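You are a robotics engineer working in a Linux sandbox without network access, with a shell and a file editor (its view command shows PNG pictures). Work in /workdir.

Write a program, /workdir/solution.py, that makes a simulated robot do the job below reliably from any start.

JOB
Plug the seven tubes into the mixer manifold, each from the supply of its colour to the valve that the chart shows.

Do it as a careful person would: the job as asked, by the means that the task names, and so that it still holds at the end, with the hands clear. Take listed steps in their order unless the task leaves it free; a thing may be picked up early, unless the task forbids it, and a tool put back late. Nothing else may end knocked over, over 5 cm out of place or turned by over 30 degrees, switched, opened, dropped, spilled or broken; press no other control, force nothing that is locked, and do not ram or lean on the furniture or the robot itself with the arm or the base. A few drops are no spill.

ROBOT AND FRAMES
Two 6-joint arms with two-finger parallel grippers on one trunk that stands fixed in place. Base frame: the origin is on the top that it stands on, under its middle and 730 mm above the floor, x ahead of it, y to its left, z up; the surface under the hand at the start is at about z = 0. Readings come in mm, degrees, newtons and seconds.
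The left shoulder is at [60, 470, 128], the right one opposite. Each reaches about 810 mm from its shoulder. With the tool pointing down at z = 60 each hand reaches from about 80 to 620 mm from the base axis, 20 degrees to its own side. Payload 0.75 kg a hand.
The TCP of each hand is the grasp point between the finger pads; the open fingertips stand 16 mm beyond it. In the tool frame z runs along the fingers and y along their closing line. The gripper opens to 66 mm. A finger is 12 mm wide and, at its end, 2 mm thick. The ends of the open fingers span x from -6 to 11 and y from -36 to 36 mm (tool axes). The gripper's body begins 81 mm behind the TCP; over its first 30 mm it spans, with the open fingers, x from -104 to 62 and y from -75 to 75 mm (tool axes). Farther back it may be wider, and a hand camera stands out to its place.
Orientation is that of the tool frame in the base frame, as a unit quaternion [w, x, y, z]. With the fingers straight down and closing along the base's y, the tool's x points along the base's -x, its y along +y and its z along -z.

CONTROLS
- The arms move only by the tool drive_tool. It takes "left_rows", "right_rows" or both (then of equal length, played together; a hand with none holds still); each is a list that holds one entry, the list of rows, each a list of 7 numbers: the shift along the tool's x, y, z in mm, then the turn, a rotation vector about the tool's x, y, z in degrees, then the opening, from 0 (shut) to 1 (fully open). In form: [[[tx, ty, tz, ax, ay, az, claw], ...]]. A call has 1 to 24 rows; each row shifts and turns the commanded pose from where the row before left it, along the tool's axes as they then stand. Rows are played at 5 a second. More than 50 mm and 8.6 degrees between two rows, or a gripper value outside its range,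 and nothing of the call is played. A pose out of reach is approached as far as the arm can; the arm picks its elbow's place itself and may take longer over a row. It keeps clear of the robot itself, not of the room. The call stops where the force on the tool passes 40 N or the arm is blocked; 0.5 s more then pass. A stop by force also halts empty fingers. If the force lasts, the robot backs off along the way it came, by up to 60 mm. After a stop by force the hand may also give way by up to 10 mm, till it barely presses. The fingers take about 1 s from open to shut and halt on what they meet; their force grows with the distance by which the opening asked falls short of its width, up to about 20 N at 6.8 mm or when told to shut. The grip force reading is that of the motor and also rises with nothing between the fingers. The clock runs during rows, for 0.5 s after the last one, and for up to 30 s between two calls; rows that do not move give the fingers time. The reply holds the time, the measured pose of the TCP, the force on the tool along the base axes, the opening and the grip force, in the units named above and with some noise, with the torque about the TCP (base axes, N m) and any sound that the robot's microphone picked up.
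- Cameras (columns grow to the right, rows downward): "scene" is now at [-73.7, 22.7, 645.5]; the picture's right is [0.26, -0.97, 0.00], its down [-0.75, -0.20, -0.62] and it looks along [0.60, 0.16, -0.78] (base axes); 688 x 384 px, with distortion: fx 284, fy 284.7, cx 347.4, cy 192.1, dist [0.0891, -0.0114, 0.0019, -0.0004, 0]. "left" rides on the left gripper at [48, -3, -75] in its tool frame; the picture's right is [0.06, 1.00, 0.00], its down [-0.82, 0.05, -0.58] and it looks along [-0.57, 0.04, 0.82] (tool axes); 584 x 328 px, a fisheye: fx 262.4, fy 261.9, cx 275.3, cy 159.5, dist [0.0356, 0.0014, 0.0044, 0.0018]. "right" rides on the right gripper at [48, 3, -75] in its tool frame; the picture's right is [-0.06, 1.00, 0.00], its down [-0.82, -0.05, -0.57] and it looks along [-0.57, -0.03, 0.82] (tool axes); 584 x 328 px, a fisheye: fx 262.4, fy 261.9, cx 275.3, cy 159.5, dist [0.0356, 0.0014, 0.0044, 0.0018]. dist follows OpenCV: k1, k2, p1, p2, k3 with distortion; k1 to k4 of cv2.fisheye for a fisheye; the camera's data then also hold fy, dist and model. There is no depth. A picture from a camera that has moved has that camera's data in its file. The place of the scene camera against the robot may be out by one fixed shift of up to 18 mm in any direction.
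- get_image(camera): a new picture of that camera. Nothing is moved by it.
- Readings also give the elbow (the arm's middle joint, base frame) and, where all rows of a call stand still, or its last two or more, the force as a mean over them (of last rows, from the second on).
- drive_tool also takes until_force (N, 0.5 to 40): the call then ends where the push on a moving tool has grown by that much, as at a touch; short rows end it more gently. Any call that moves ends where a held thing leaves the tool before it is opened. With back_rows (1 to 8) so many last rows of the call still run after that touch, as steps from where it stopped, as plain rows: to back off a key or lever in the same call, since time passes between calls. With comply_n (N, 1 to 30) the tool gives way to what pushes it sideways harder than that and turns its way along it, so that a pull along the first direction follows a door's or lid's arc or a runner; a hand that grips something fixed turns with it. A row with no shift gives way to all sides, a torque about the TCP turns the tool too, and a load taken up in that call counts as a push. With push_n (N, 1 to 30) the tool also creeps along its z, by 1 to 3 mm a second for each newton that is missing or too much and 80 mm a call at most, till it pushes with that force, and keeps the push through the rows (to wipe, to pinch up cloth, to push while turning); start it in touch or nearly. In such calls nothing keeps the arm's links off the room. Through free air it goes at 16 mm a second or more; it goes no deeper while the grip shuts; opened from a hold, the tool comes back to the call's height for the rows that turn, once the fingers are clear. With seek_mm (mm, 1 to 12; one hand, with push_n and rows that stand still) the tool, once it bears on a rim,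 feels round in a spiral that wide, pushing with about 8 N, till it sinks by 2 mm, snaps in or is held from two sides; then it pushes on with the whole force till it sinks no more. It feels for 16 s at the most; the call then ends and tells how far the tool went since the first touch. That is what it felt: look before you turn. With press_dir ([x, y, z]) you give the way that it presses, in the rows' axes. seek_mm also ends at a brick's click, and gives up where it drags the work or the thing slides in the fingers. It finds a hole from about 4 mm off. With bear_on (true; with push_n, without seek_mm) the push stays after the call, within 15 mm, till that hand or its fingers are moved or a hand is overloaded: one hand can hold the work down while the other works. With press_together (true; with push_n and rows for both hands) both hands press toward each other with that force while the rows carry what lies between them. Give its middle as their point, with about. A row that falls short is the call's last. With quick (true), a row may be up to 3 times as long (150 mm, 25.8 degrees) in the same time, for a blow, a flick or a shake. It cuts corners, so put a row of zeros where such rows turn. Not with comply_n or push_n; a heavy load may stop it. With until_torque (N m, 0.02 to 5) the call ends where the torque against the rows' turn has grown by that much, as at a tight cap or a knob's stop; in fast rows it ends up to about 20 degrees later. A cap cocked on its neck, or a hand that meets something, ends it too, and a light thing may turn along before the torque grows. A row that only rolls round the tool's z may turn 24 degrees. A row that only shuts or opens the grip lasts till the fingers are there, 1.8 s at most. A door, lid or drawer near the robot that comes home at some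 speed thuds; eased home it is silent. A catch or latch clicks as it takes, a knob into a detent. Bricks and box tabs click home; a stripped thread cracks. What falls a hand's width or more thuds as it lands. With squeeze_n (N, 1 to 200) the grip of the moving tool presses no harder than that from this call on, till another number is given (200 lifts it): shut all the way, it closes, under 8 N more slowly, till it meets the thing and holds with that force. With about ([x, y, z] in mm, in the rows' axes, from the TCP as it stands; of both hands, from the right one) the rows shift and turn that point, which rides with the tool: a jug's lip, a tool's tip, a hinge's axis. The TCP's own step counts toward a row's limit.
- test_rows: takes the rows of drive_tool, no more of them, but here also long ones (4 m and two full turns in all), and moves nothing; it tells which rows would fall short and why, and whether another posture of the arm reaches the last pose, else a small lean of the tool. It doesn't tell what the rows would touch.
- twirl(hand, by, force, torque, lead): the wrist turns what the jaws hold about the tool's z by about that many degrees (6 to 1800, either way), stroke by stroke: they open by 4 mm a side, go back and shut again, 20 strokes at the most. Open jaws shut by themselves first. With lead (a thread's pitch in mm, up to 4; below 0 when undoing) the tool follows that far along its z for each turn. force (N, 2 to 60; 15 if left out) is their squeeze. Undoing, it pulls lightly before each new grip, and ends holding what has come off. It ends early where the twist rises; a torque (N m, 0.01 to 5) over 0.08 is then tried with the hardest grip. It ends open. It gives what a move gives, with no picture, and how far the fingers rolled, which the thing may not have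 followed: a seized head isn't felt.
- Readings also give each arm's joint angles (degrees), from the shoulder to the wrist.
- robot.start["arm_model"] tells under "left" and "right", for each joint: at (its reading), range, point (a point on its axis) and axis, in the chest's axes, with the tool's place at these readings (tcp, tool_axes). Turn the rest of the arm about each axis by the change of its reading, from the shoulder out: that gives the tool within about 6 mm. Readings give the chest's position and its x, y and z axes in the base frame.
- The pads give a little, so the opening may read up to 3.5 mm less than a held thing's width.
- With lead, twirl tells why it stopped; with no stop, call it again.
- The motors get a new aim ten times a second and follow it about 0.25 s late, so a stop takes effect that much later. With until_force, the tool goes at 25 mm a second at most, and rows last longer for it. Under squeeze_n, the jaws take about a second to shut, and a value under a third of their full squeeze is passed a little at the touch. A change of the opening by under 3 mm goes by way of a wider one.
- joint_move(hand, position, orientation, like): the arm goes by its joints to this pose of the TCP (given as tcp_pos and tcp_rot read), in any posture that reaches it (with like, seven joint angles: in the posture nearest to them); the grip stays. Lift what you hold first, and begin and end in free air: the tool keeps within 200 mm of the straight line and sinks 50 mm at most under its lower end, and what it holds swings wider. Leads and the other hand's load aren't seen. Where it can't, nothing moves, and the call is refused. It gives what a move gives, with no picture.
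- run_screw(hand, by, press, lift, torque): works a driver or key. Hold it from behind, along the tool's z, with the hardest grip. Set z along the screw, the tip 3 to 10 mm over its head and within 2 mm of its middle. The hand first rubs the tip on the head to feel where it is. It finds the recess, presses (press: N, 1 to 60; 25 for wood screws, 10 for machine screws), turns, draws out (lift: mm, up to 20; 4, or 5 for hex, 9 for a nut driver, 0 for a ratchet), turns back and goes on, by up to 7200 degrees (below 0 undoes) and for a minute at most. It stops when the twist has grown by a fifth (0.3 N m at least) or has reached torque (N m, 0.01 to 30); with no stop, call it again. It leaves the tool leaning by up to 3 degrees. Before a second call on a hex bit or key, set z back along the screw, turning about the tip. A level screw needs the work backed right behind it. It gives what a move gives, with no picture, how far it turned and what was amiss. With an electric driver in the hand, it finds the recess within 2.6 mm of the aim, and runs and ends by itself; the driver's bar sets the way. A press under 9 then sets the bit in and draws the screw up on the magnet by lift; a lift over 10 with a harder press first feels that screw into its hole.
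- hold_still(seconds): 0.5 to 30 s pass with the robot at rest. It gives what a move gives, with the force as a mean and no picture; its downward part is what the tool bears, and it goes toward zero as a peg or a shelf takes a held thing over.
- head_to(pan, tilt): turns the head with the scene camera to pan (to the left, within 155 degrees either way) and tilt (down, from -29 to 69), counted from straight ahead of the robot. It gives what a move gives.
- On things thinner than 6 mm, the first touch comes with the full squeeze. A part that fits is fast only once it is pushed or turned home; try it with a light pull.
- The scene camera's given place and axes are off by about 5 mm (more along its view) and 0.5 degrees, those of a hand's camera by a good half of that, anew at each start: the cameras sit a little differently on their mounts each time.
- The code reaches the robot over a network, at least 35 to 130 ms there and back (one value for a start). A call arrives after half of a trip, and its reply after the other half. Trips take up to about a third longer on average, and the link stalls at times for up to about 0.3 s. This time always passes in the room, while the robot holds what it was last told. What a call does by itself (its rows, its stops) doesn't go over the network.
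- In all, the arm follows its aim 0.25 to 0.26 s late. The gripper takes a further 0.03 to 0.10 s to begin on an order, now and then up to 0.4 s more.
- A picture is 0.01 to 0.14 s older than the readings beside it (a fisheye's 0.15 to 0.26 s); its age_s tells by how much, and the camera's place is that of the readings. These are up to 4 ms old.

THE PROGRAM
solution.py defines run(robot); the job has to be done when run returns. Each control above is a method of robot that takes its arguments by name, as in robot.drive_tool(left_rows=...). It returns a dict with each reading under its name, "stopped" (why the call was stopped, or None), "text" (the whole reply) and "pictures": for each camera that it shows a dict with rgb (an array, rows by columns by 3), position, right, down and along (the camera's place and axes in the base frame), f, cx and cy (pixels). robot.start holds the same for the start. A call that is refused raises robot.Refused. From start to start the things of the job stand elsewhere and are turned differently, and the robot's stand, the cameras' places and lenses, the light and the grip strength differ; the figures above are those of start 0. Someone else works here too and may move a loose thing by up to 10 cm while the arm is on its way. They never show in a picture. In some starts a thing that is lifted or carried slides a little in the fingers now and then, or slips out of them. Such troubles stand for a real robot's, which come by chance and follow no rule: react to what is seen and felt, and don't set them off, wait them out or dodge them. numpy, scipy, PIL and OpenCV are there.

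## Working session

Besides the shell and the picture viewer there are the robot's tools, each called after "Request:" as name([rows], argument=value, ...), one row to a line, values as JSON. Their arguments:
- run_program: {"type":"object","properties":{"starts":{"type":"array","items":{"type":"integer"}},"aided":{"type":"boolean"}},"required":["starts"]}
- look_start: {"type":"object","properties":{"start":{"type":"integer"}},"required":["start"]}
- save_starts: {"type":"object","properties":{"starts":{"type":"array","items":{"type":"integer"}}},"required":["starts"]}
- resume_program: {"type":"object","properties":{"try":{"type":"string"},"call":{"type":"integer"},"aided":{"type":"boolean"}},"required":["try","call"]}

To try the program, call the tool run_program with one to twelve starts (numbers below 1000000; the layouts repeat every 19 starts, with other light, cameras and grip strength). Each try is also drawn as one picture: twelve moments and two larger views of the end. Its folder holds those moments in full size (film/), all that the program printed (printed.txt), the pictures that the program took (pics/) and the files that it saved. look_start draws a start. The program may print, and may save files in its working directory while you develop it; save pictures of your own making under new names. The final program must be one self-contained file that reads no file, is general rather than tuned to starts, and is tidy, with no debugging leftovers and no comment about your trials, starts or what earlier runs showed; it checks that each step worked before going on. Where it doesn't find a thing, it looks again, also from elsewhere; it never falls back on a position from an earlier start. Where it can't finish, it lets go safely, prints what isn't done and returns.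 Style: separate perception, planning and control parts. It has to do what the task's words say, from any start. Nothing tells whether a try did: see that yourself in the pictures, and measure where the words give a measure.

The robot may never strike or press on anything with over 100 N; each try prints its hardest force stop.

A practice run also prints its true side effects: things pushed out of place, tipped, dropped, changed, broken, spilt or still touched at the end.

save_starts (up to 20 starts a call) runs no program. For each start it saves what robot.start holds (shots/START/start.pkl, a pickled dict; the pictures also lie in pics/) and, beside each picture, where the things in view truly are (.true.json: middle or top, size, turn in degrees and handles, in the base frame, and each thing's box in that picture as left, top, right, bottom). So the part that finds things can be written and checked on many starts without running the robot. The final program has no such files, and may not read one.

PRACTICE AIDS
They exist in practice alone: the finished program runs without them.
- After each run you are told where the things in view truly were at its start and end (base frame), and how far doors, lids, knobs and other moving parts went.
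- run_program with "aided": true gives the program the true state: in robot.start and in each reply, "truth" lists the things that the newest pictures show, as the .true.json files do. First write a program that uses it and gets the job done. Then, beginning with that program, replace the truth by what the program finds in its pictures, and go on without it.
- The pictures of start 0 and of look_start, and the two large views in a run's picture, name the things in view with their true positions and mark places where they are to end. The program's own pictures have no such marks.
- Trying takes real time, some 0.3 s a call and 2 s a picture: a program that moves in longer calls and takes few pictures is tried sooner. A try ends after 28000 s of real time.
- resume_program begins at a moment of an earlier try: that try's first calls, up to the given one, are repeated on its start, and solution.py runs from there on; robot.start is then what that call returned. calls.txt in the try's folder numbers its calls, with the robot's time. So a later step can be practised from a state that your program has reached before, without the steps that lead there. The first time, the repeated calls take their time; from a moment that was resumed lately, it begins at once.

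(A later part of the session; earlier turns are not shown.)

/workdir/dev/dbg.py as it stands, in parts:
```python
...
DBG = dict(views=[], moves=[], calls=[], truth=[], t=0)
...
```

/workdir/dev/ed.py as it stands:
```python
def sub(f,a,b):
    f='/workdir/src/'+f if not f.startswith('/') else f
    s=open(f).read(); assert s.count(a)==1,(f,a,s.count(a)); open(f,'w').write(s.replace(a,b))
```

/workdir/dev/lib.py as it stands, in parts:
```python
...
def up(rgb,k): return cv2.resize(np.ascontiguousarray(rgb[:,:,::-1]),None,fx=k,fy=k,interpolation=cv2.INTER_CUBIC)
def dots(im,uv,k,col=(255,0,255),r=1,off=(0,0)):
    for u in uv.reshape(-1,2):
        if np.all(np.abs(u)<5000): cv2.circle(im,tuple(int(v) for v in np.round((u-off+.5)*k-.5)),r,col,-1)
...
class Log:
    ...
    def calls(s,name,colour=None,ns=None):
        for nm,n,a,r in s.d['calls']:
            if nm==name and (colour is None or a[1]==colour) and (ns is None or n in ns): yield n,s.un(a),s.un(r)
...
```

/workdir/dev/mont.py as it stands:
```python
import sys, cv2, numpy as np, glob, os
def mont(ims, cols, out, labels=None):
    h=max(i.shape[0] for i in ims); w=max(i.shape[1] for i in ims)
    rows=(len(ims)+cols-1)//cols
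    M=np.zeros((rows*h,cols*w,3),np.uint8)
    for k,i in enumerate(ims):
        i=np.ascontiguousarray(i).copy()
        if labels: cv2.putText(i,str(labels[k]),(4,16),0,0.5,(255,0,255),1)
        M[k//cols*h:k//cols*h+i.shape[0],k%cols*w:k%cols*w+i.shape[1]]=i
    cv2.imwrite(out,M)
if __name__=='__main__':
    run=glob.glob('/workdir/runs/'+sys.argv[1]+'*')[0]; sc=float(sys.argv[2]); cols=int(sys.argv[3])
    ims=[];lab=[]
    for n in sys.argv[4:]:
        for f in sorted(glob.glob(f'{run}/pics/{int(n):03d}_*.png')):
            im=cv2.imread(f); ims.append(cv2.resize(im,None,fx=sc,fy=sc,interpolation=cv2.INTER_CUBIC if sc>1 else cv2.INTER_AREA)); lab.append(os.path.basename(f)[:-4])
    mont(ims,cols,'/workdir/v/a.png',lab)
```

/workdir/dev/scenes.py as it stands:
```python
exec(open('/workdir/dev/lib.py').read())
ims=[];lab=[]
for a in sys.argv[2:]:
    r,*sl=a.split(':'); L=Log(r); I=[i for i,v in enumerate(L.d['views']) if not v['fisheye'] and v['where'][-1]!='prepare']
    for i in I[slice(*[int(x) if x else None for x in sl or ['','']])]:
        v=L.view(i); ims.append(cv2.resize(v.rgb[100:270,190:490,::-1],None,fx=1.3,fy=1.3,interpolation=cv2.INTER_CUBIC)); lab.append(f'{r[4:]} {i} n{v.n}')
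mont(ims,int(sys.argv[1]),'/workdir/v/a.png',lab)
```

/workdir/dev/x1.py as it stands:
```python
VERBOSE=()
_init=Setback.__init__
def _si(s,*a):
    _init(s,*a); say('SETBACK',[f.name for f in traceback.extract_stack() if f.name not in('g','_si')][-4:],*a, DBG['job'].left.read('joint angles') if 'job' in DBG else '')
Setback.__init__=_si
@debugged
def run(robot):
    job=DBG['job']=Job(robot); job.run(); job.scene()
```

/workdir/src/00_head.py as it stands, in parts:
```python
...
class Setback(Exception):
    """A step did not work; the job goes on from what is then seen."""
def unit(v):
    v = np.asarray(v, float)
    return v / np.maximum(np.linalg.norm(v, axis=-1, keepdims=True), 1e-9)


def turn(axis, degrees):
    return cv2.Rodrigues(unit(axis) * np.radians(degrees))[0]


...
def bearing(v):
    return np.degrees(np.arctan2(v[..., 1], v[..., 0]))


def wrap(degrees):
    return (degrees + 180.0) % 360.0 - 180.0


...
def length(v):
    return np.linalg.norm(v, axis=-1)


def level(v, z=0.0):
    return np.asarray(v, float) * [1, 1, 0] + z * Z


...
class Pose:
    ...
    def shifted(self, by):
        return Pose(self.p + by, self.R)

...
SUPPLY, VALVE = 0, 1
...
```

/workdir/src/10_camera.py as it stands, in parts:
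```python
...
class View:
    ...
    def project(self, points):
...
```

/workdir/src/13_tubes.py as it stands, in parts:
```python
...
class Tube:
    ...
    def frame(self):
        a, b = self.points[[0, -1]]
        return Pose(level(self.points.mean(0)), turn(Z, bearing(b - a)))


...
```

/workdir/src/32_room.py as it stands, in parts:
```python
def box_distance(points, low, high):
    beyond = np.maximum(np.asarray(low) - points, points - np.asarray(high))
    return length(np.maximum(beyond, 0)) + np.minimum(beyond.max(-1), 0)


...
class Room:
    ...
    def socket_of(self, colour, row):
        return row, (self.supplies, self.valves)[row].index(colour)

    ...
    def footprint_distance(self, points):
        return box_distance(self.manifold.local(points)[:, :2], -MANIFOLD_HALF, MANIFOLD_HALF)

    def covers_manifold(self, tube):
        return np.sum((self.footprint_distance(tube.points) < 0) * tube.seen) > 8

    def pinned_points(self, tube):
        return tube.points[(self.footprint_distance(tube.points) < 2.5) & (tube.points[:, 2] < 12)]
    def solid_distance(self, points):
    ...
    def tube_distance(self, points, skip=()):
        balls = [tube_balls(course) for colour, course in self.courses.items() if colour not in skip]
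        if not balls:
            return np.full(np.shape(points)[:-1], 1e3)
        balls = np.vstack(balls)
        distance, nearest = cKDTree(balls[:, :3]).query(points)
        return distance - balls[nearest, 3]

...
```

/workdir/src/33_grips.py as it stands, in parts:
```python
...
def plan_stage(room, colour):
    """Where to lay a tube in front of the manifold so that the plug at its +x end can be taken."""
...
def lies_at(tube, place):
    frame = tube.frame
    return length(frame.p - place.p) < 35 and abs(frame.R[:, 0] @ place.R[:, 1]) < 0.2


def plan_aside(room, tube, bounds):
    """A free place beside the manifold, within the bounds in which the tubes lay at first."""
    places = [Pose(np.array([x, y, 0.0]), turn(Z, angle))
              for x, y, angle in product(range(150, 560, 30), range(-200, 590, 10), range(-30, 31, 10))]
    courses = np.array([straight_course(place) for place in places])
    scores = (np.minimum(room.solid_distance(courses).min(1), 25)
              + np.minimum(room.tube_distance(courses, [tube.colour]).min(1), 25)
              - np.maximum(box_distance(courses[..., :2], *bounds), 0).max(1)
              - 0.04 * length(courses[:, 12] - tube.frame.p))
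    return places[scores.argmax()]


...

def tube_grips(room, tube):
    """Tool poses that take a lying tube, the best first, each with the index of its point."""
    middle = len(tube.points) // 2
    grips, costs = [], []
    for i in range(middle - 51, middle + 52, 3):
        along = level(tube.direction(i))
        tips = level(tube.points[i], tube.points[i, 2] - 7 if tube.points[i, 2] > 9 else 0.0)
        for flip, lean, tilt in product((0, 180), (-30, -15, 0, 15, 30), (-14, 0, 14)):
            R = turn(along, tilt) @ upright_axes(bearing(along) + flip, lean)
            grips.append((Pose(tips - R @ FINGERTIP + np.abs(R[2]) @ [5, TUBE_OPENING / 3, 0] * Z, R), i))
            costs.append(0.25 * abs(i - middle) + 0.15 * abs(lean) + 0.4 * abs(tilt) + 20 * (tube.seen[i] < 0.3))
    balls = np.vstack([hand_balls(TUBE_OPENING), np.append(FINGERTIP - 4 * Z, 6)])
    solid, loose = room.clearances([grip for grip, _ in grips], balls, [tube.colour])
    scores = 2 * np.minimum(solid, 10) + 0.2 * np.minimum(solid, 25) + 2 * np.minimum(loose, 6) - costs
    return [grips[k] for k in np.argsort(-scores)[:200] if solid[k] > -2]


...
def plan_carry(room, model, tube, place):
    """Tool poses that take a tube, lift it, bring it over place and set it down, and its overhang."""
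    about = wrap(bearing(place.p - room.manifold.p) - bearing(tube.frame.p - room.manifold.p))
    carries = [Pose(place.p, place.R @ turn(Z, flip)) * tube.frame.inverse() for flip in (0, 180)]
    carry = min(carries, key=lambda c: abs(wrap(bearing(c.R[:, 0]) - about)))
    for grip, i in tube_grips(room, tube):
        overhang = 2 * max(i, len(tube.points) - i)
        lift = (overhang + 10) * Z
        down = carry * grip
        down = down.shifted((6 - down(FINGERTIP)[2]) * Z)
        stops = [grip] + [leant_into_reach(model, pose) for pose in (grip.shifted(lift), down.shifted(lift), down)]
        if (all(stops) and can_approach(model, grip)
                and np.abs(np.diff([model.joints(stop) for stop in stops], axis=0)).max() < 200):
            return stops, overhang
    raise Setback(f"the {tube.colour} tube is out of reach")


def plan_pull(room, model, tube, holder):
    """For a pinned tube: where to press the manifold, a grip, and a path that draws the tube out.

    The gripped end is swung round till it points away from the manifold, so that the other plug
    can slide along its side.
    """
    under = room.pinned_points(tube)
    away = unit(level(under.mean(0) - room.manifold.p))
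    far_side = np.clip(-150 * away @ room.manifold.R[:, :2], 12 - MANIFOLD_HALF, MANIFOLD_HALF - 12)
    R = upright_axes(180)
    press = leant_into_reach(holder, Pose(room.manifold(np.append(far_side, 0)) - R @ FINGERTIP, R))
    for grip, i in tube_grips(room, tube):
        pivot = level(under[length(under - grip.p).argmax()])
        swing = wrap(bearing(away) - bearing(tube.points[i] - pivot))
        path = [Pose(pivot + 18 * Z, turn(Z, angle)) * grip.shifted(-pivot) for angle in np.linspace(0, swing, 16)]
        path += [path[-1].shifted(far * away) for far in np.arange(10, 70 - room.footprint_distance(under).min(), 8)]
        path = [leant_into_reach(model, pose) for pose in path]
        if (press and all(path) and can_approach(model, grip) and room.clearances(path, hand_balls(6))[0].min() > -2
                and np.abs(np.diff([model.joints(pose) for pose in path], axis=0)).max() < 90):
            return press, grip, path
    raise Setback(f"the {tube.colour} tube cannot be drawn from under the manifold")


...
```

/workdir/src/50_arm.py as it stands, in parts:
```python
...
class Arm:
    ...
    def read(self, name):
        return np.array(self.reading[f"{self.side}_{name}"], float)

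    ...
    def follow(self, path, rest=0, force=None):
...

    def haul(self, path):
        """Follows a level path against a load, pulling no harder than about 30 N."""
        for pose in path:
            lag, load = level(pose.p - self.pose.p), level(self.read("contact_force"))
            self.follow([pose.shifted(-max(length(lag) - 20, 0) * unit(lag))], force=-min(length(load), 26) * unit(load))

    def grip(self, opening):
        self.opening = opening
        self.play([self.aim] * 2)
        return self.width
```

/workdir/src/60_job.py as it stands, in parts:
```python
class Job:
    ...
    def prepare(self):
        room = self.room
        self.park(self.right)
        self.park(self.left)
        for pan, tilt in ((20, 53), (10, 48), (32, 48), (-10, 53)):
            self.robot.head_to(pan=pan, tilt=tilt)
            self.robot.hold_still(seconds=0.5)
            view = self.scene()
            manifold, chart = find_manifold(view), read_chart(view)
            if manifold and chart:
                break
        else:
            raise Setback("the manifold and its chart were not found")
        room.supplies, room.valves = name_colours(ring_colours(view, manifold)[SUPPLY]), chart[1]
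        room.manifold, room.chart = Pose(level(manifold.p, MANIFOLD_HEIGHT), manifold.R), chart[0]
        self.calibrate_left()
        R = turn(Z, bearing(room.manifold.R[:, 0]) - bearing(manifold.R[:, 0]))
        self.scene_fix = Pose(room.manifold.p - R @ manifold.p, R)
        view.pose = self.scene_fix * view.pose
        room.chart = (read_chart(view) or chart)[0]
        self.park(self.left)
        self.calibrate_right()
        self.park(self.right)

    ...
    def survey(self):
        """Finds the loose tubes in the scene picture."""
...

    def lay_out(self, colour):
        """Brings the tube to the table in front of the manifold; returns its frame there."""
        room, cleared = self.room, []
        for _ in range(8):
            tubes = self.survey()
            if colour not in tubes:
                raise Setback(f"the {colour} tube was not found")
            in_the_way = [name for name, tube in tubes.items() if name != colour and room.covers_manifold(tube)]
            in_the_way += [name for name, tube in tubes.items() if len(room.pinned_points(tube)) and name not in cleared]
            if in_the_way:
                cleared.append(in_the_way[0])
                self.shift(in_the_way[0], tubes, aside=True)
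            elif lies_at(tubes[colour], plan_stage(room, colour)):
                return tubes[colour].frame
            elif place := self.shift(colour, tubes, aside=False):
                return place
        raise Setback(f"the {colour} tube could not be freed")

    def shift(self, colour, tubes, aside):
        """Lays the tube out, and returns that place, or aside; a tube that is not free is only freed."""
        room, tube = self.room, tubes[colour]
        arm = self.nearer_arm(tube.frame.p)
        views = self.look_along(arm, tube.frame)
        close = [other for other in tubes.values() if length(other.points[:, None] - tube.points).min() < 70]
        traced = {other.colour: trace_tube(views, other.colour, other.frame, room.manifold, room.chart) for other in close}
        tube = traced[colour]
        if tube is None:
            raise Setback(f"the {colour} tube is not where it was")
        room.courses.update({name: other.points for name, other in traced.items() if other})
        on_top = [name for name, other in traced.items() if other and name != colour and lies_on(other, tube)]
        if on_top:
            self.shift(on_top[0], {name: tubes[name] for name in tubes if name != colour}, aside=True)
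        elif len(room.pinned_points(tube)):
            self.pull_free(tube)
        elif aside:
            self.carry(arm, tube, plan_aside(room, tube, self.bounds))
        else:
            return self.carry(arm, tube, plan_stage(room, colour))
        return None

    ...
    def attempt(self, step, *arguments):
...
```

```bash
cd /workdir; python3 dev/scenes.py 4 021_start8 021_start14; grep -v -e '^\[[0-9]* [0-9]*\]    ' runs/021_start8/printed.txt | cut -c1-200 | head -40; echo; grep -v -e '^\[[0-9]* [0-9]*\]    ' runs/021_start14/printed.txt | cut -c1-200 | tail -n +18 | head -50
```

```text
[9 11] track_manifold (1, '[-13.3  -2.5  -6. ] [-0.2  3.4 -2.1]')
[11 15] track_manifold (2, '[2.3 1.6 1.6] [-0.4 -0.1 -0.1]')
[13 19] track_manifold (3, '[-6.1 -3.  -2.3] [ 0.   0.5 -0.1]')
[15 22] track_manifold (4, '[-0.2 -0.8  0.2] [-0.1  0.1  0. ]')
[18 31] track_manifold (5, '[ 0.3  0.3 -0.1] [ 0.  -0.2  0. ]')
[18 31] cal [ 0.   0.5 -0.5 -1.9 -2.4  2.9] [ 48.5  -1.6 -79. ] [345.6 194.3  33.1] [0.4 0.4 0.5 0.3 0.2]
[20 34] track_manifold (6, '[ 0.5 -0.9  0.4] [ 0.  -0.  -0.2]')
[20 34] cal [ 0.   0.4 -0.4 -1.8 -2.3  2.9] [ 48.5  -1.7 -79.5] [345.1 194.5  33.9] [0.4 0.4 0.5 0.4 0.3 0.4]
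[22 37] track_manifold (7, '[-0.5 -0.2 -0. ] [-0.   0.1 -0. ]')
[22 37] cal [ 0.   0.3 -0.4 -1.8 -2.3  3. ] [ 48.5  -1.7 -79.5] [345.  194.5  34.1] [0.4 0.4 0.5 0.3 0.3 0.4 0.3]
[26 52] track_manifold (8, '[-10.6  -0.4  -3.1] [ 0.8 -0.4 -2.1]')
[28 56] track_manifold (9, '[-8.1 -0.9 -1.6] [ 1. -0.  0.]')
[30 60] track_manifold (10, '[-3.6 -2.6  0.9] [ 0.6 -0.9 -1.5]')
[32 62] track_manifold (11, '[-5.4 -2.9  0.4] [ 0.1 -0.7 -1.5]')
[34 68] track_manifold (12, '[-7.1 -4.2  0. ] [ 0.  -0.6 -1.5]')
[34 68] cal [-0.7 -0.2 -0.4  0.7  0.7 -2.2] [ 47.2   1.8 -77.7] [337.8 190.2  34.1] [0.3 0.2 0.3 0.3 0.2]
[40 79] plan_pull green press [352.8 321.4  48.6] grip [240.1 117.2  21.9] z [ 5.   0.3 -8.7] end [ 403.5 -186.9   39.9]
[95 149] track_manifold (18, '[-0.8  2.5 -0.5] [0.3 0.1 1.1]')
[95 149] track_manifold (19, '[-0.5 -0.4 -0.5] [-0.1 -0.1  0.1]')
[102 160] lies_on ('yellow', 'red', False)
[102 160] plan_carry red grip [318.3 470.5  17. ] z [  0.   0. -10.] release [170.6 144.   23. ] over 120
[117 187] real 164.37840008735657
                                                                                                                                                                                                        

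[40 78] lies_on ('red', 'brown', True)
[44 83] lies_on ('yellow', 'red', False)
[44 83] lies_on ('orange', 'red', True)
[48 87] lies_on ('yellow', 'orange', False)
[48 87] plan_carry orange grip [389.  394.6  17. ] z [  0.   0. -10.] release [393.4 470.7  23. ] over 120
[67 119] lies_on ('blue', 'green', False)
[67 119] plan_carry green grip [399.1   6.6  27.4] z [  0.   0. -10.] release [411.4  -3.5  22.7] over 150
[87 153] lies_on ('green', 'blue', False)
[87 153] plan_pull blue press [291.3 312.6  48.8] grip [349.3  -2.7  17. ] z [  0.   0. -10.] end [477.7 -88.9  35. ]
[136 216] track_manifold (30, '[-0.5  1.8 -1.6] [0.5 0.6 0.7]')
[136 216] track_manifold (31, '[-0.2 -0.5 -0.4] [-0.2 -0.2  0.2]')
[143 228] lies_on ('brown', 'red', True)
[143 228] lies_on ('yellow', 'red', False)
[143 228] lies_on ('orange', 'red', True)
[147 234] lies_on ('yellow', 'brown', False)
[147 234] lies_on ('orange', 'brown', True)
[151 238] lies_on ('yellow', 'orange', False)
[151 238] plan_carry orange grip [394.9 468.5  21. ] z [  0.   0. -10.] release [363.5 550.   23. ] over 120
[171 266] lies_on ('brown', 'red', True)
[171 266] lies_on ('yellow', 'red', False)
[175 271] lies_on ('yellow', 'brown', False)
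[175 271] plan_carry brown grip [282.5 358.4  17. ] z [  0.   0. -10.] release [338.4 373.   23. ] over 162
[195 307] lies_on ('brown', 'red', False)
[195 307] lies_on ('yellow', 'red', False)
[195 307] plan_carry red grip [303.6 404.1  17. ] z [  0.   0. -10.] release [189.1 118.9  23. ] over 120
[210 337] real 278.85850620269775
                                                                                                                                                                                                        
```

View /workdir/v/a.png

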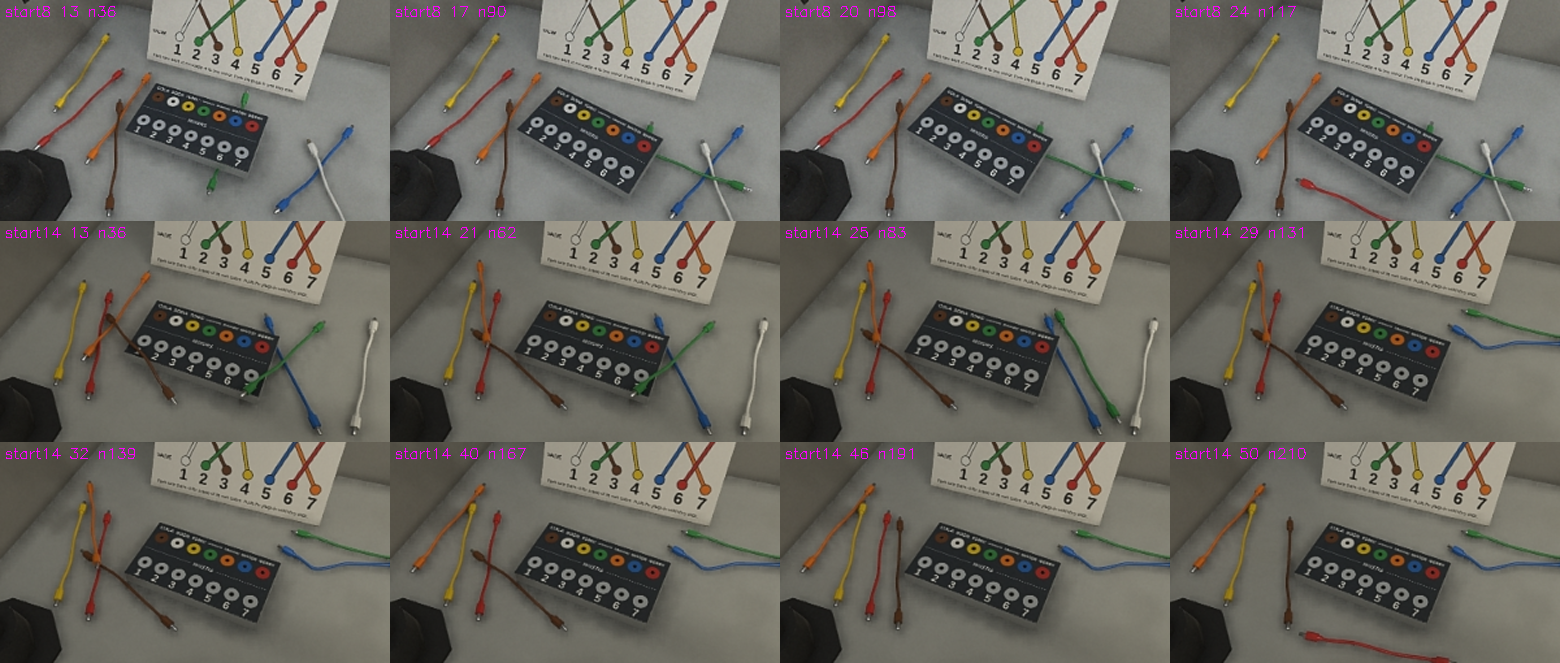

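```bash
cd /workdir; grep -e '^\[[0-9]* [0-9]*\]    ' runs/021_start8/printed.txt | cut -c1-130 | awk 'NR>14' | head -40; cat > /tmp/e.py <<'EOF'
exec(open('/workdir/dev/ed.py').read())
s=open('/workdir/src/60_job.py').read()
a=s.index('    def lay_out(self, colour):'); b=s.index('    def shift(self')
s=s[:a]+'''    def clear_manifold(self):
        """Takes away the loose tubes that lie on the manifold or under it."""
        for _ in range(8):
            tubes = self.survey()
            overlaps = {colour: tube.seen[self.room.footprint_distance(tube.points) < 2.5]
                        for colour, tube in tubes.items()}
            in_the_way = [colour for colour in tubes if len(overlaps[colour])]
            if not in_the_way:
                return
            self.shift(max(in_the_way, key=lambda colour: overlaps[colour].sum()), tubes, aside=True)

    def lay_out(self, colour):
        """Brings the tube to the table in front of the manifold; returns its frame there."""
        for _ in range(6):
            tubes = self.survey()
            if colour not in tubes:
                raise Setback(f"the {colour} tube was not found")
            if lies_at(tubes[colour], plan_stage(self.room, colour)):
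                return tubes[colour].frame
            if place := self.shift(colour, tubes, aside=False):
                return place
        raise Setback(f"the {colour} tube could not be freed")

'''+s[b:]
open('/workdir/src/60_job.py','w').write(s)
sub('32_room.py','''    def covers_manifold(self, tube):
        return np.sum((self.footprint_distance(tube.points) < 0) * tube.seen) > 8

''','')
sub('33_grips.py','''    scores = (np.minimum(room.solid_distance(courses).min(1), 25)
              + np.minimum(room.tube_distance(courses, [tube.colour]).min(1), 25)
              - np.maximum(box_distance(courses[..., :2], *bounds), 0).max(1)
              - 0.04 * length(courses[:, 12] - tube.frame.p))''','''    gaps = np.array([room.solid_distance(courses), room.tube_distance(courses, [tube.colour])]).min(-1)
    scores = ((3 * np.minimum(gaps, 16) + 0.3 * np.minimum(gaps, 40)).sum(0)
              - 0.4 * np.maximum(box_distance(courses[..., :2], *bounds), 0).max(1)
              - 0.04 * length(courses[:, 12] - tube.frame.p))''')
EOF
python3 /tmp/e.py; cat dev/mock.py; cat dev/t16.py
```

```text
[56 104]    r [262.6  31.9  39.9] err [ -8.9  -8.1 -11.8] F [ 6.5 28.3 -8. ] w 5.4
[57 105]    r [272.1  16.8  39.9] err [  7.2 -27.6 -16.4] F [ 1.1  5.6 -0.9] w 4.5
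[58 106]    r [283.2   2.8  39.9] err [ 1.8 -8.4 -7.1] F [ 1.5  3.9 -1.9] w 4.5
[59 106]    r [295.6 -10.1  39.9] err [-1.2 -3.3 -3.8] F [ 2.1  4.3 -2.9] w 4.5
[60 107]    r [309.2 -21.5  39.9] err [-2.3 -3.2 -2.7] F [ 2.4  7.1 -4. ] w 4.5
[61 108]    r [324.  -31.6  39.9] err [-3.4 -4.8 -4. ] F [ 2.8  8.2 -2.1] w 4.5
[62 109]    r [339.6 -40.1  39.9] err [-5.9 -4.1 -3.4] F [-1.2  2.3 -1.9] w 4.5
[63 110]    r [353.6 -46.6  39.9] err [-4.1  1.7  1.7] F [-1.9  1.   0.1] w 4.5
[64 111]    r [368.6 -50.7  39.9] err [-7.4  4.7  3.1] F [-3.5  1.4 -1.2] w 4.5
[65 112]    r [380.2 -52.1  39.9] err [-6.2  4.3  3.9] F [-4.3  2.3 -1.6] w 4.5
[66 113]    r [393.3 -53.   39.9] err [-5.9  4.1  3.4] F [-5.3  2.1 -1.5] w 4.5
[67 113]    r [402.5 -62.   39.9] err [-10.7   9.2   4.2] F [-3.9  6.3 -2.5] w 4.5
[68 114]    r [403.5 -69.   39.9] err [-13.6  10.5   0.7] F [ 2.7 14.4 -4.9] w 4.5
[69 115]    r [401.6 -74.8  39.9] err [-20.8   9.1  -3.3] F [ 2.6 18.9 -4. ] w 4.5
[70 116]    r [395.2 -79.5  39.9] err [-16.    3.8  -3. ] F [ 3.5 18.6 -4. ] w 4.5
[71 116]    r [394.5 -88.6  39.9] err [-17.1   5.2  -1.4] F [ 4.5 22.2 -4.8] w 4.5
[72 117]    r [393.  -96.   39.9] err [-20.    8.8  -1. ] F [ 5.2 26.1 -6.7] w 4.5
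[73 118]    r [ 388.4 -100.    39.9] err [-22.9   8.2  -1. ] F [ 3.5 27.7 -4.8] w 4.5
[74 119]    r [ 381.3 -104.    39.9] err [-19.2   7.9  -0.7] F [ 5.6 30.1 -4.9] w 4.5
[75 120]    r [ 377.8 -108.6   39.9] err [-20.5   7.5  -2. ] F [ 3.4 25.2 -5.8] w 4.5
[76 121]    r [ 372.9 -113.5   39.9] err [-19.3  10.4   0.9] F [ 5.7 33.4 -5.8] w 4.5
[77 122]    r [ 368.8 -116.    39.9] err [-19.8  10.4   0.3] F [ 6.3 32.2 -6.2] w 4.5
[78 122]    r [ 364.  -118.9   39.9] err [-21.2  10.2   0.9] F [ 5.3 33.8 -6.6] w 4.5
[79 123]    r [ 357.8 -121.9   39.9] err [-20.7  11.7   1.8] F [ 5.1 36.4 -6.4] w 4.5
[80 124]    r [ 351.9 -123.6   39.9] err [-20.   12.3   2.6] F [ 6.  38.4 -7.5] w 4.5
[81 125]    r [ 346.4 -125.    39.9] err [-20.5  11.9   2.6] F [ 6.5 38.2 -7. ] w 4.5
[82 126]    r [ 340.4 -126.9   39.9] err [-20.4  12.5   3.1] F [ 6.1 39.2 -7.4] w 4.5
[83 126]    r [ 320.  -114.5   43. ] err [-7.5  3.1  3.2] F [ 2.4  8.3 -3.8] w 4.5
[84 128]    r [ 320.  -114.5   43. ] err [-8.8  3.9  3. ] F [0.8 2.  1.2] w 29.4
[85 130]    r [ 321.8 -139.1   86.5] err [-4.3 -0.5  3.9] F [ 0.5  0.2 -1.6] w 29.4
[86 131]    l [352.8 321.4  48.6] err [ -2.4 -10.8  -0.2] F [ 1.5 -7.2 21.2] w 0.0
[87 132]    l [352.8 321.4  98.6] err [ 0.7 -1.8  1.2] F [ 0.6  0.4 -2. ] w 0.0
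exec(open('/workdir/dev/lib.py').read())
import traceback,time
real={}; exec(open('/workdir/dev/lib.py').read(),real); R=dict(rooms())
class Refused(Exception): pass
class Robot:
    Refused=Refused
    def __init__(s,n):
        s.start=shot(n); s.r=dict(s.start); s.t=0; s.K={k:Kinematics(s.start,k) for k in('left','right')}; s.p={k:tcp(s.start,k) for k in s.K}; s.held=None; s.worst={}
    def get_image(s,camera): return s.start
    def head_to(s,**k): pass
    def hold_still(s,seconds): s.t+=seconds; return s.r
    def note(s,k,v):
        if v<s.worst.get(k,(1e9,))[0]: s.worst[k]=(round(float(v)),[f.name for f in traceback.extract_stack() if hasattr(Job,f.name)][-1],s.colour[:3])
    def drive_tool(s,**k):
        side='left' if 'left_rows' in k else 'right'; rows=k[side+'_rows'][0]; P=[]
        for r in rows:
            assert length(r[:3])<=50 and length(r[3:6])<=8.6
            s.p[side]=s.p[side]*Pose(np.array(r[:3]),turn_by(r[3:6])); P.append(s.p[side]); s.note('m',s.K[side].margin(s.p[side]))
        b=hand_balls(rows[-1][6]*66); s.t>8 and s.note('c',W.clearances(P,b[b[:,3]>10])[0].min())
        s.t+=.2*len(rows)+.6; p=s.p[side]; w=rows[-1][6]*66
        if w<2 and not s.held:
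            c=s.colour if w<.5 else min(T,key=lambda c:length(T[c]-p(17*Z)).min()); s.held=(c,side,p.local(T[c]))
        if w>2 and s.held and s.held[1]==side: T[s.held[0]]=level(p(s.held[2]),4) if s.r[side+'_width']<9 else T[s.held[0]]+1e4; s.held=None
        s.r=dict(s.r); s.r.update({side+'_tcp_pos':p.p,side+'_tcp_rot':np.roll(Rotation.from_matrix(p.R).as_quat(),1),side+'_width':w if w>2 else 5 if w>.5 else 13.7,'stopped':None,'text':'heard: snap'})
        return s.r
def tb(c): return Tube(c,T[c].copy(),np.ones(len(T[c])))
find_manifold=lambda *a: W.manifold; track_manifold=lambda *a: W.manifold; read_chart=lambda v:(W.chart,W.valves); name_colours=lambda s:COLOURS
find_tube=lambda v,c,*a: tb(c); trace_tube=lambda v,c,*a: tb(c); still_there=lambda *a:True; shifted_manifold=lambda *a:None
fit_plug=lambda v,c,g,*a:(g[0],1); plug_scores=lambda *a,**k:[1]; lies_on=lambda a,b:False
def hang(sup): return Pose(level(sup,47)+161*heading(AZ),plug_axes(heading(AZ)-Z))
spot_hanging_plug=lambda v,c,sup,*a: hang(sup).p; find_hanging_plug=lambda v,c,sup,*a:(hang(sup),1)
if os.path.exists('/workdir/dev/mock2.py'): exec(open('/workdir/dev/mock2.py').read())
_c=Job.connect
def conn(s,c):
    global AZ; AZ=rng.uniform(150,205); rb.colour=c
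    _c(s,c)
    if s.room.socket_of(c,1) not in s.room.plugged: _p('  FAIL',c,round(AZ)); s.room.plugged[s.room.socket_of(c,0)]=s.room.plugged[s.room.socket_of(c,1)]=c; T[c]+=1e4; s.room.courses.pop(c,None)
Job.connect=conn
_p=print; seen=set()
def print(*a):
    if a not in seen: _p('  ',rb.colour,*a)
    seen.add(a)
for n in map(int,sys.argv[1:]):
    if n not in R: continue
    rng=np.random.default_rng(n+int(os.environ.get('SEED',0))); W=R[n]; v=View(shot(n)['pictures']['scene']); T={}; seen.clear()
    tr=json.load(open(f'/workdir/shots/{n}/pics/000_scene.true.json')); tr=tr if isinstance(tr,list) else tr['things']
    for c in COLOURS:
        P=[np.array(t['centre']) for t in tr if t['name']==c+' plug']
        if len(P)==2: m=(P[0]+P[1])/2; u=unit(P[1]-P[0]); T[c]=np.linspace(m-119*u,m+119*u,120)-3*Z
        else:
            t=real['find_tube'](v,c,W.manifold,W.chart); T[c]=t.points if t else np.linspace([250,450,4],[488,450,4],120)
    rb=Robot(n); rb.colour=''; t0=time.time(); job=Job(rb)
    try: job.run()
    except Setback as e: _p('  FAIL',e,[f.name for f in traceback.extract_tb(e.__traceback__)])
    _p(n,'t',round(rb.t),'cpu',round(time.time()-t0),rb.worst)
exec(open('/workdir/dev/lib.py').read())
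rng=np.random.default_rng(0)
for d in sorted(glob.glob('runs/%s_*'%sys.argv[1])):
    L=Log(os.path.basename(d)); rooms_=[(n,a[0]) for n,a,r in L.calls('plan_carry')]; fp=0; E=[]
    for i,v in enumerate(L.d['views']):
        if v['fisheye'] or v['where'][-1]=='prepare': continue
        room=([x for m,x in rooms_ if m<v['n']] or [rooms_[0][1]])[-1]; sc=L.view(i); M=room.manifold
        fp+=shifted_manifold(sc,M) is not None
        s=rng.uniform(15,100); r=shifted_manifold(sc,Pose(M.p+s*heading(rng.uniform(0,360)),turn(Z,rng.uniform(-10,10))@M.R))
        E.append(round(length(r.p-M.p)) if r else f'none{s:.0f}')
    print(L.name,'false',fp,E)
```

```bash
cd /workdir; cat > /tmp/e.py <<'EOF'
exec(open('/workdir/dev/ed.py').read())
sub('33_grips.py','''def tube_grips(room, tube):
    """Tool poses that take a lying tube, the best first, each with the index of its point."""''','''def tube_grips(room, tube, off_middle=0):
    """Tool poses that take a lying tube, the best first, each with the index of its point."""''')
sub('33_grips.py','''            costs.append(0.25 * abs(i - middle) + 0.15 * abs(lean) + 0.4 * abs(tilt) + 20 * (tube.seen[i] < 0.3))''','''            costs.append(0.25 * abs(abs(i - middle) - off_middle) + 0.15 * abs(lean) + 0.4 * abs(tilt)
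                         + 20 * (tube.seen[i] < 0.3))''')
sub('33_grips.py','''    for grip, i in tube_grips(room, tube):
        pivot = level(under[length(under - grip.p).argmax()])
        swing = wrap(bearing(away) - bearing(tube.points[i] - pivot))
        path = [Pose(pivot + 18 * Z, turn(Z, angle)) * grip.shifted(-pivot) for angle in np.linspace(0, swing, 16)]
        path += [path[-1].shifted(far * away) for far in np.arange(10, 70 - room.footprint_distance(under).min(), 8)]
''','''    for grip, i in tube_grips(room, tube, off_middle=45):
        pivot = level(under[length(under - grip.p).argmax()])
        radius = level(tube.points[i] - pivot)
        swing = 1.15 * wrap(bearing(away) - bearing(radius))
        path = [Pose(pivot + 22 * Z, turn(Z, angle)) * grip.shifted(-pivot) for angle in np.linspace(0, swing, 36)]
        path += [path[-1].shifted(far * turn(Z, swing) @ unit(radius)) for far in range(6, 61, 6)]
''')
s=open('/workdir/src/50_arm.py').read()
a=s.index('    def haul('); b=s.index('    def grip(self')
s=s[:a]+'''    def haul(self, path):
        """Follows a level path against a load as if drawn by a soft spring; gives up at 33 N."""
        for pose in path:
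            lag = level(pose.p - self.pose.p)
            stretch = max(length(lag) - 5, 0)
            self.follow([pose.shifted(-stretch * unit(lag))], force=min(0.45 * stretch, 26) * unit(lag))
            if length(self.read("contact_force")) > 33:
                break

'''+s[b:]
open('/workdir/src/50_arm.py','w').write(s)
sub('60_job.py','''        room = self.room
        for row, step in''','''        room = self.room
        if room.socket_of(colour, SUPPLY) not in room.plugged:
            self.attempt(self.clear_manifold)
        for row, step in''')
EOF
python3 /tmp/e.py; cat > dev/x4.py <<'EOF'
VERBOSE=('haul',)
@debugged
def run(robot):
    job=DBG['job']=Job(robot); job.prepare(); job.attempt(job.clear_manifold); job.survey()
EOF
bash dev/build.sh dev/dbg.py dev/x1.py dev/x4.py
```

```text
1767 solution.py
```

Request:
run_program(starts=[8,14], aided=true)

```text
start 8: the program ran to its end; ended at 203 s after 132 calls; force stops 0; side effects: none; picture: runs/022_start8/film.png
truly, at the start (base frame, mm): brown tube middle [220.0, 338.0, 6.0]; brown plug middle [109.0, 288.0, 7.0], turned 114.0 degrees; brown plug middle [331.0, 388.0, 8.0], turned 115.0 degrees; white tube middle [267.0, -118.0, 6.0]; white plug middle [160.0, -176.0, 7.0], turned 118.0 degrees; white plug middle [374.0, -58.0, 8.0], turned 120.0 degrees; yellow tube middle [409.0, 530.0, 5.0]; yellow plug middle [287.0, 522.0, 7.0], turned 94.0 degrees; yellow plug middle [531.0, 538.0, 7.0], turned 94.0 degrees; green tube middle [329.0, 115.0, 6.0]; green plug middle [207.0, 115.0, 21.0], turned 89.0 degrees; green plug middle [453.0, 115.0, 18.0], turned 94.0 degrees; orange tube middle [315.0, 374.0, 5.0]; orange plug middle [193.0, 379.0, 7.0], turned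 88.0 degrees; orange plug middle [437.0, 369.0, 7.0], turned 88.0 degrees; blue tube middle [331.0, -79.0, 5.0]
truly, at the end (base frame, mm): brown tube middle [220.0, 338.0, 6.0]; brown plug middle [109.0, 288.0, 7.0], turned 114.0 degrees; brown plug middle [331.0, 388.0, 8.0], turned 115.0 degrees; white tube middle [267.0, -118.0, 6.0]; white plug middle [160.0, -176.0, 7.0], turned 118.0 degrees; white plug middle [374.0, -58.0, 8.0], turned 120.0 degrees; yellow tube middle [409.0, 530.0, 5.0]; yellow plug middle [287.0, 522.0, 7.0], turned 94.0 degrees; yellow plug middle [531.0, 538.0, 7.0], turned 94.0 degrees; green tube middle [425.0, 19.0, 4.0]; green plug middle [497.0, -72.0, 8.0], turned -139.0 degrees; green plug middle [441.0, 97.0, 9.0], turned -177.0 degrees; orange tube middle [315.0, 374.0, 5.0]; orange plug middle [193.0, 379.0, 7.0], turned 88.0 degrees; orange plug middle [437.0, 369.0, 7.0], turned 88.0 degrees; blue tube middle [331.0, -79.0, 5.0]

start 14: the program ran to its end; ended at 299 s after 198 calls; force stops 0; side effects: none; picture: runs/022_start14/film.png
truly, at the start (base frame, mm): brown tube middle [288.0, 309.0, 30.0]; brown plug middle [224.0, 210.0, 11.0], turned 138.0 degrees; brown plug middle [355.0, 407.0, 11.0], turned 152.0 degrees; white tube middle [405.0, -131.0, 5.0]; white plug middle [284.0, -126.0, 7.0], turned 87.0 degrees; white plug middle [527.0, -137.0, 7.0], turned 87.0 degrees; yellow tube middle [307.0, 474.0, 5.0]; yellow plug middle [192.0, 433.0, 7.0], turned 110.0 degrees; yellow plug middle [422.0, 516.0, 7.0], turned 110.0 degrees; green tube middle [375.0, 18.0, 24.0]; green plug middle [266.0, 69.0, 43.0], turned 67.0 degrees; green plug middle [486.0, -30.0, 9.0],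 turned 69.0 degrees; orange tube middle [382.0, 397.0, 5.0]; orange plug middle [261.0, 406.0, 8.0], turned 84.0 degrees; orange plug middle [504.0, 390.0, 7.0], turned 88.0 degrees; blue tube middle [362.0, 10.0, 4.0]
truly, at the end (base frame, mm): brown tube middle [289.0, 351.0, 7.0]; brown plug middle [175.0, 306.0, 8.0], turned -67.0 degrees; brown plug middle [403.0, 394.0, 8.0], turned -71.0 degrees; white tube middle [405.0, -131.0, 5.0]; white plug middle [284.0, -126.0, 7.0], turned 87.0 degrees; white plug middle [527.0, -137.0, 7.0], turned 87.0 degrees; yellow tube middle [307.0, 474.0, 5.0]; yellow plug middle [192.0, 433.0, 7.0], turned 110.0 degrees; yellow plug middle [422.0, 516.0, 7.0], turned 110.0 degrees; green tube middle [372.0, -43.0, 6.0]; green plug middle [263.0, -97.0, 8.0], turned -65.0 degrees; green plug middle [480.0, 14.0, 8.0], turned -58.0 degrees; orange tube middle [389.0, 532.0, 10.0]; orange plug middle [267.0, 531.0, 7.0], turned -89.0 degrees; orange plug middle [511.0, 530.0, 8.0], turned -91.0 degrees; blue tube middle [492.0, -53.0, 8.0]
```

```bash
cd /workdir; python3 dev/scenes.py 4 022_start8 022_start14; for s in 8 14; do grep -v -e '^\[[0-9]* [0-9]*\]    ' -e track_man -e cal runs/022_start$s/printed.txt | cut -c1-200 | tr -s ' '| head -30; grep -e '^\[[0-9]* [0-9]*\]    ' runs/022_start$s/printed.txt | tr -s ' ' | cut -c1-130 | awk 'NR%3==0'; done
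```

```text
[40 78] plan_pull green press [354.4 321.1 48.8] grip [239.7 116.8 22.4] z [ 5. 0.3 -8.7] end [ 457.4 -113.8 44.4]
[119 174] plan_pull green press [315. 315.3 48.9] grip [499.6 -55.5 23.8] z [ 1.8 1.7 -9.7] end [ 418.2 -160.4 45.8]
[125 189] SETBACK ['clear_manifold', 'shift', 'pull_free', 'take_tube'] the green tube has moved [ 30.8 -0.5 0. 127.4 2.3 55.6 27.4]
Setback: the green tube has moved.
[132 203] real 168.57415533065796
 
[56 103] r [240.6 100.9 44.4] err [ 0.9 -1.3 -20.5] F [ 3.8 20.4 -9.2] w 4.5
[59 105] r [244.2 80.7 44.4] err [ -0.1 -1.2 -21.7] F [ 3.6 22.4 -10.1] w 4.5
[62 108] r [246.8 59.2 44.4] err [ -0.3 -3.4 -19.7] F [ 3.9 22.8 -13.4] w 4.5
[65 110] r [254.4 37.4 44.4] err [ -1.8 -1.7 -13.4] F [ 2.7 23. -14. ] w 4.8
[68 113] r [263.7 19.2 44.4] err [11.4 -8.8 -8.8] F [ 1.1 17.2 -9.8] w 4.5
[71 115] r [294.1 -10.6 44.4] err [ 2.8 -3.2 0.8] F [ 2. 7.4 -3.8] w 4.5
[74 118] r [314. -26.8 44.4] err [ 2.4 -1.4 2.5] F [ 2.6 8. -3.9] w 4.5
[77 120] r [334.2 -37.9 44.4] err [ 2.4 -0. 4.5] F [-2.3 0.5 -2. ] w 4.5
[80 122] r [356.9 -46.6 44.4] err [ 2.8 -0.5 5.2] F [-3.3 1.2 -2. ] w 4.5
[83 125] r [379.3 -51.6 44.4] err [2.1 1.4 6.2] F [-5.5 2.1 -1. ] w 4.5
[86 127] r [403.9 -52.1 44.4] err [2.8 1.9 6.1] F [-6.2 1.9 -1.5] w 4.5
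[89 130] r [425.8 -48.9 44.4] err [3.4 1. 5.2] F [-6.9 0.5 -2.1] w 4.5
[92 132] r [436.2 -53.1 44.4] err [-0.3 -0.4 2.6] F [-6.5 3.5 -1.3] w 4.5
[95 135] r [438.6 -64.2 44.4] err [-3.9 1. -2.4] F [-0.9 12.1 -3.8] w 4.5
[98 137] r [439. -72. 44.4] err [-1.1 -0.5 -2. ] F [-1.2 13.4 -4.9] w 4.5
[40 78] lies_on ('orange', 'brown', False)
[40 78] lies_on ('red', 'brown', True)
[44 82] lies_on ('yellow', 'red', False)
[44 82] lies_on ('orange', 'red', True)
[48 87] lies_on ('yellow', 'orange', False)
[48 87] plan_carry orange grip [384. 394.3 17. ] z [ 0. 0. -10.] release [388.9 468.5 23. ] over 120
[67 122] lies_on ('yellow', 'brown', False)
[67 122] lies_on ('orange', 'brown', True)
[67 122] lies_on ('red', 'brown', True)
[71 127] lies_on ('yellow', 'orange', False)
[71 127] lies_on ('red', 'orange', False)
[71 127] plan_carry orange grip [387.7 476.9 24.7] z [ 0. 0. -10.] release [393.6 551.8 23. ] over 120
[92 160] lies_on ('blue', 'green', False)
[92 160] plan_carry green grip [402.7 6.8 26. ] z [ 0. 0. -10.] release [381.6 -22.8 22.7] over 150
[112 193] lies_on ('yellow', 'brown', False)
[112 193] lies_on ('red', 'brown', False)
[112 193] plan_carry brown grip [288.4 361.3 36.8] z [ 0. 0. -10.] release [341.8 367.1 23. ] over 162
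[132 227] lies_on ('green', 'blue', False)
[132 227] plan_pull blue press [290.8 313. 49.6] grip [294.3 -39.6 17. ] z [ 0. 0. -10.] end [ 536.4 -122.6 38.7]
[198 298] real 250.02213549613953
 
[146 249] r [302.5 -50.2 39. ] err [ 4.7 -1.2 -2.5] F [ 6.2 8.3 -2.3] w 4.3
[149 251] r [316.5 -64.5 39. ] err [ 4.2 0.5 -1. ] F [ 6.8 10.2 -3.5] w 4.3
[152 254] r [332. -76. 39.] err [ 2.3 2. -0.7] F [ 1.8 3.1 -1.9] w 4.3
[155 256] r [347.1 -83.8 39. ] err [2.9 1.3 1.6] F [-0.7 1. -1.1] w 4.3
[158 258] r [364.9 -90.6 39. ] err [2.1 1.8 1.9] F [-1.9 0.3 -2.1] w 4.3
[161 261] r [381.8 -95.1 39. ] err [2.4 1.7 2.2] F [-2.7 -0.7 -1.1] w 4.3
[164 263] r [399.9 -97.5 39. ] err [2.1 2.2 2.7] F [-4. 0.7 -0.6] w 4.3
[167 266] r [418.4 -97.4 39. ] err [2.6 2.6 3. ] F [-5.7 -1.1 -1.9] w 4.3
[170 268] r [438.7 -94.8 39. ] err [0.9 2.6 2.2] F [-5.5 -1.8 -1.6] w 4.3
[173 271] r [457.3 -89.6 39. ] err [1. 3.3 1.9] F [-7.6 -2.2 -0.9] w 4.3
[176 273] r [473.9 -82.5 39. ] err [0.4 3.9 2.4] F [-8.2 -2.7 -2.5] w 4.3
[179 276] r [490.7 -74.7 38.8] err [-0.1 4.4 2.1] F [-2.6 0.6 -0.1] w 4.3
[182 278] r [497.6 -74.1 38.8] err [-2.5 3.2 -1. ] F [-9.8 0.9 -1.6] w 4.3
[185 280] r [500.7 -76.2 38.7] err [ 44.6 -55.6 -1.5] F [-1.5 -1.8 -0.9] w 4.3
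[188 283] r [ 536.2 -120.3 38.7] err [-0.4 4.2 0.1] F [7.6 5.5 0.1] w 4.3
```

View /workdir/v/a.png

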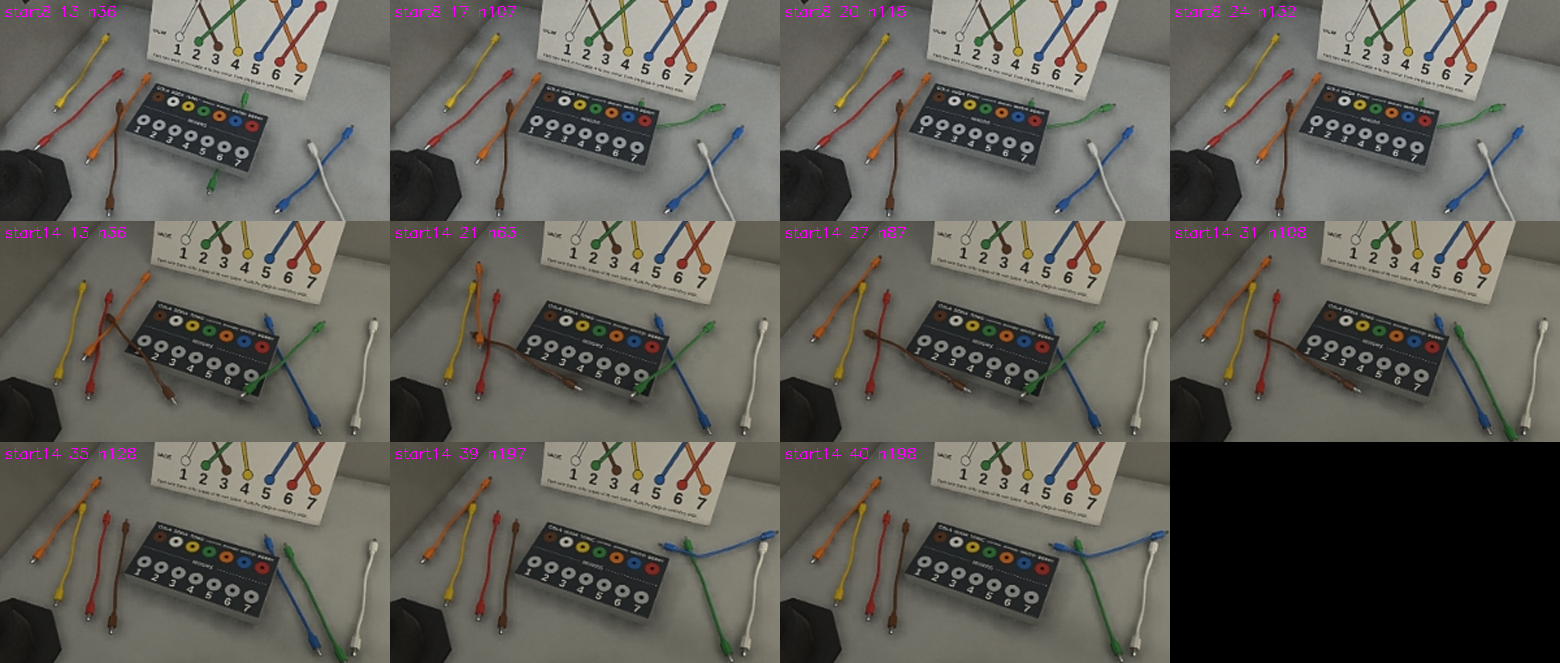

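```bash
cd /workdir; cat > /tmp/e.py <<'EOF'
exec(open('/workdir/dev/ed.py').read())
sub('33_grips.py','''for far in range(6, 61, 6)]''','''for far in np.arange(5, draw, 5)]''')
sub('33_grips.py','''    far_side = np.clip(''','''    draw = 45 - room.footprint_distance(under).min()
    far_side = np.clip(''')
s=open('/workdir/src/50_arm.py').read()
a=s.index('    def haul('); b=s.index('    def grip(self')
s=s[:a]+'''    def haul(self, path):
        """Follows a level path against a load, pulling ever harder while it lags, up to 32 N."""
        force = np.zeros(3)
        for pose in path + path[-1:] * 6:
            lag = level(pose.p - self.pose.p)
            force = np.clip(2 * (length(lag) - 12), 0, min(max(force @ unit(lag), 0) + 3, 38)) * unit(lag)
            self.follow([pose.shifted(-max(length(lag) - 8, 0) * unit(lag))], force=force)
            if length(self.read("contact_force")) > 32:
                force *= 0.8

'''+s[b:]
open('/workdir/src/50_arm.py','w').write(s)
EOF
python3 /tmp/e.py; cat > /tmp/v.py <<'EOF'
exec(open('/workdir/dev/lib.py').read())
ims=[];lab=[]
for run,col,ns in(('022_start8','green',(115,119)),('022_start14','brown',(40,67)),('022_start14','blue',(198,))):
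    L=Log(run)
    for n,a,r in L.calls('trace_tube',col,ns):
        for v in a[0]:
            im=up(v.rgb,1)
            for n2,a2,r2 in L.calls('trace_tube',None,(n,)):
                if r2: dots(im,v.project(r2.points[::4]),1)
            ims.append(im[:328,:584]); lab.append(f'{run} {n}')
mont(ims,3,'/workdir/v/a.png',lab)
EOF
python3 /tmp/v.py
```

```text
(no output)
```

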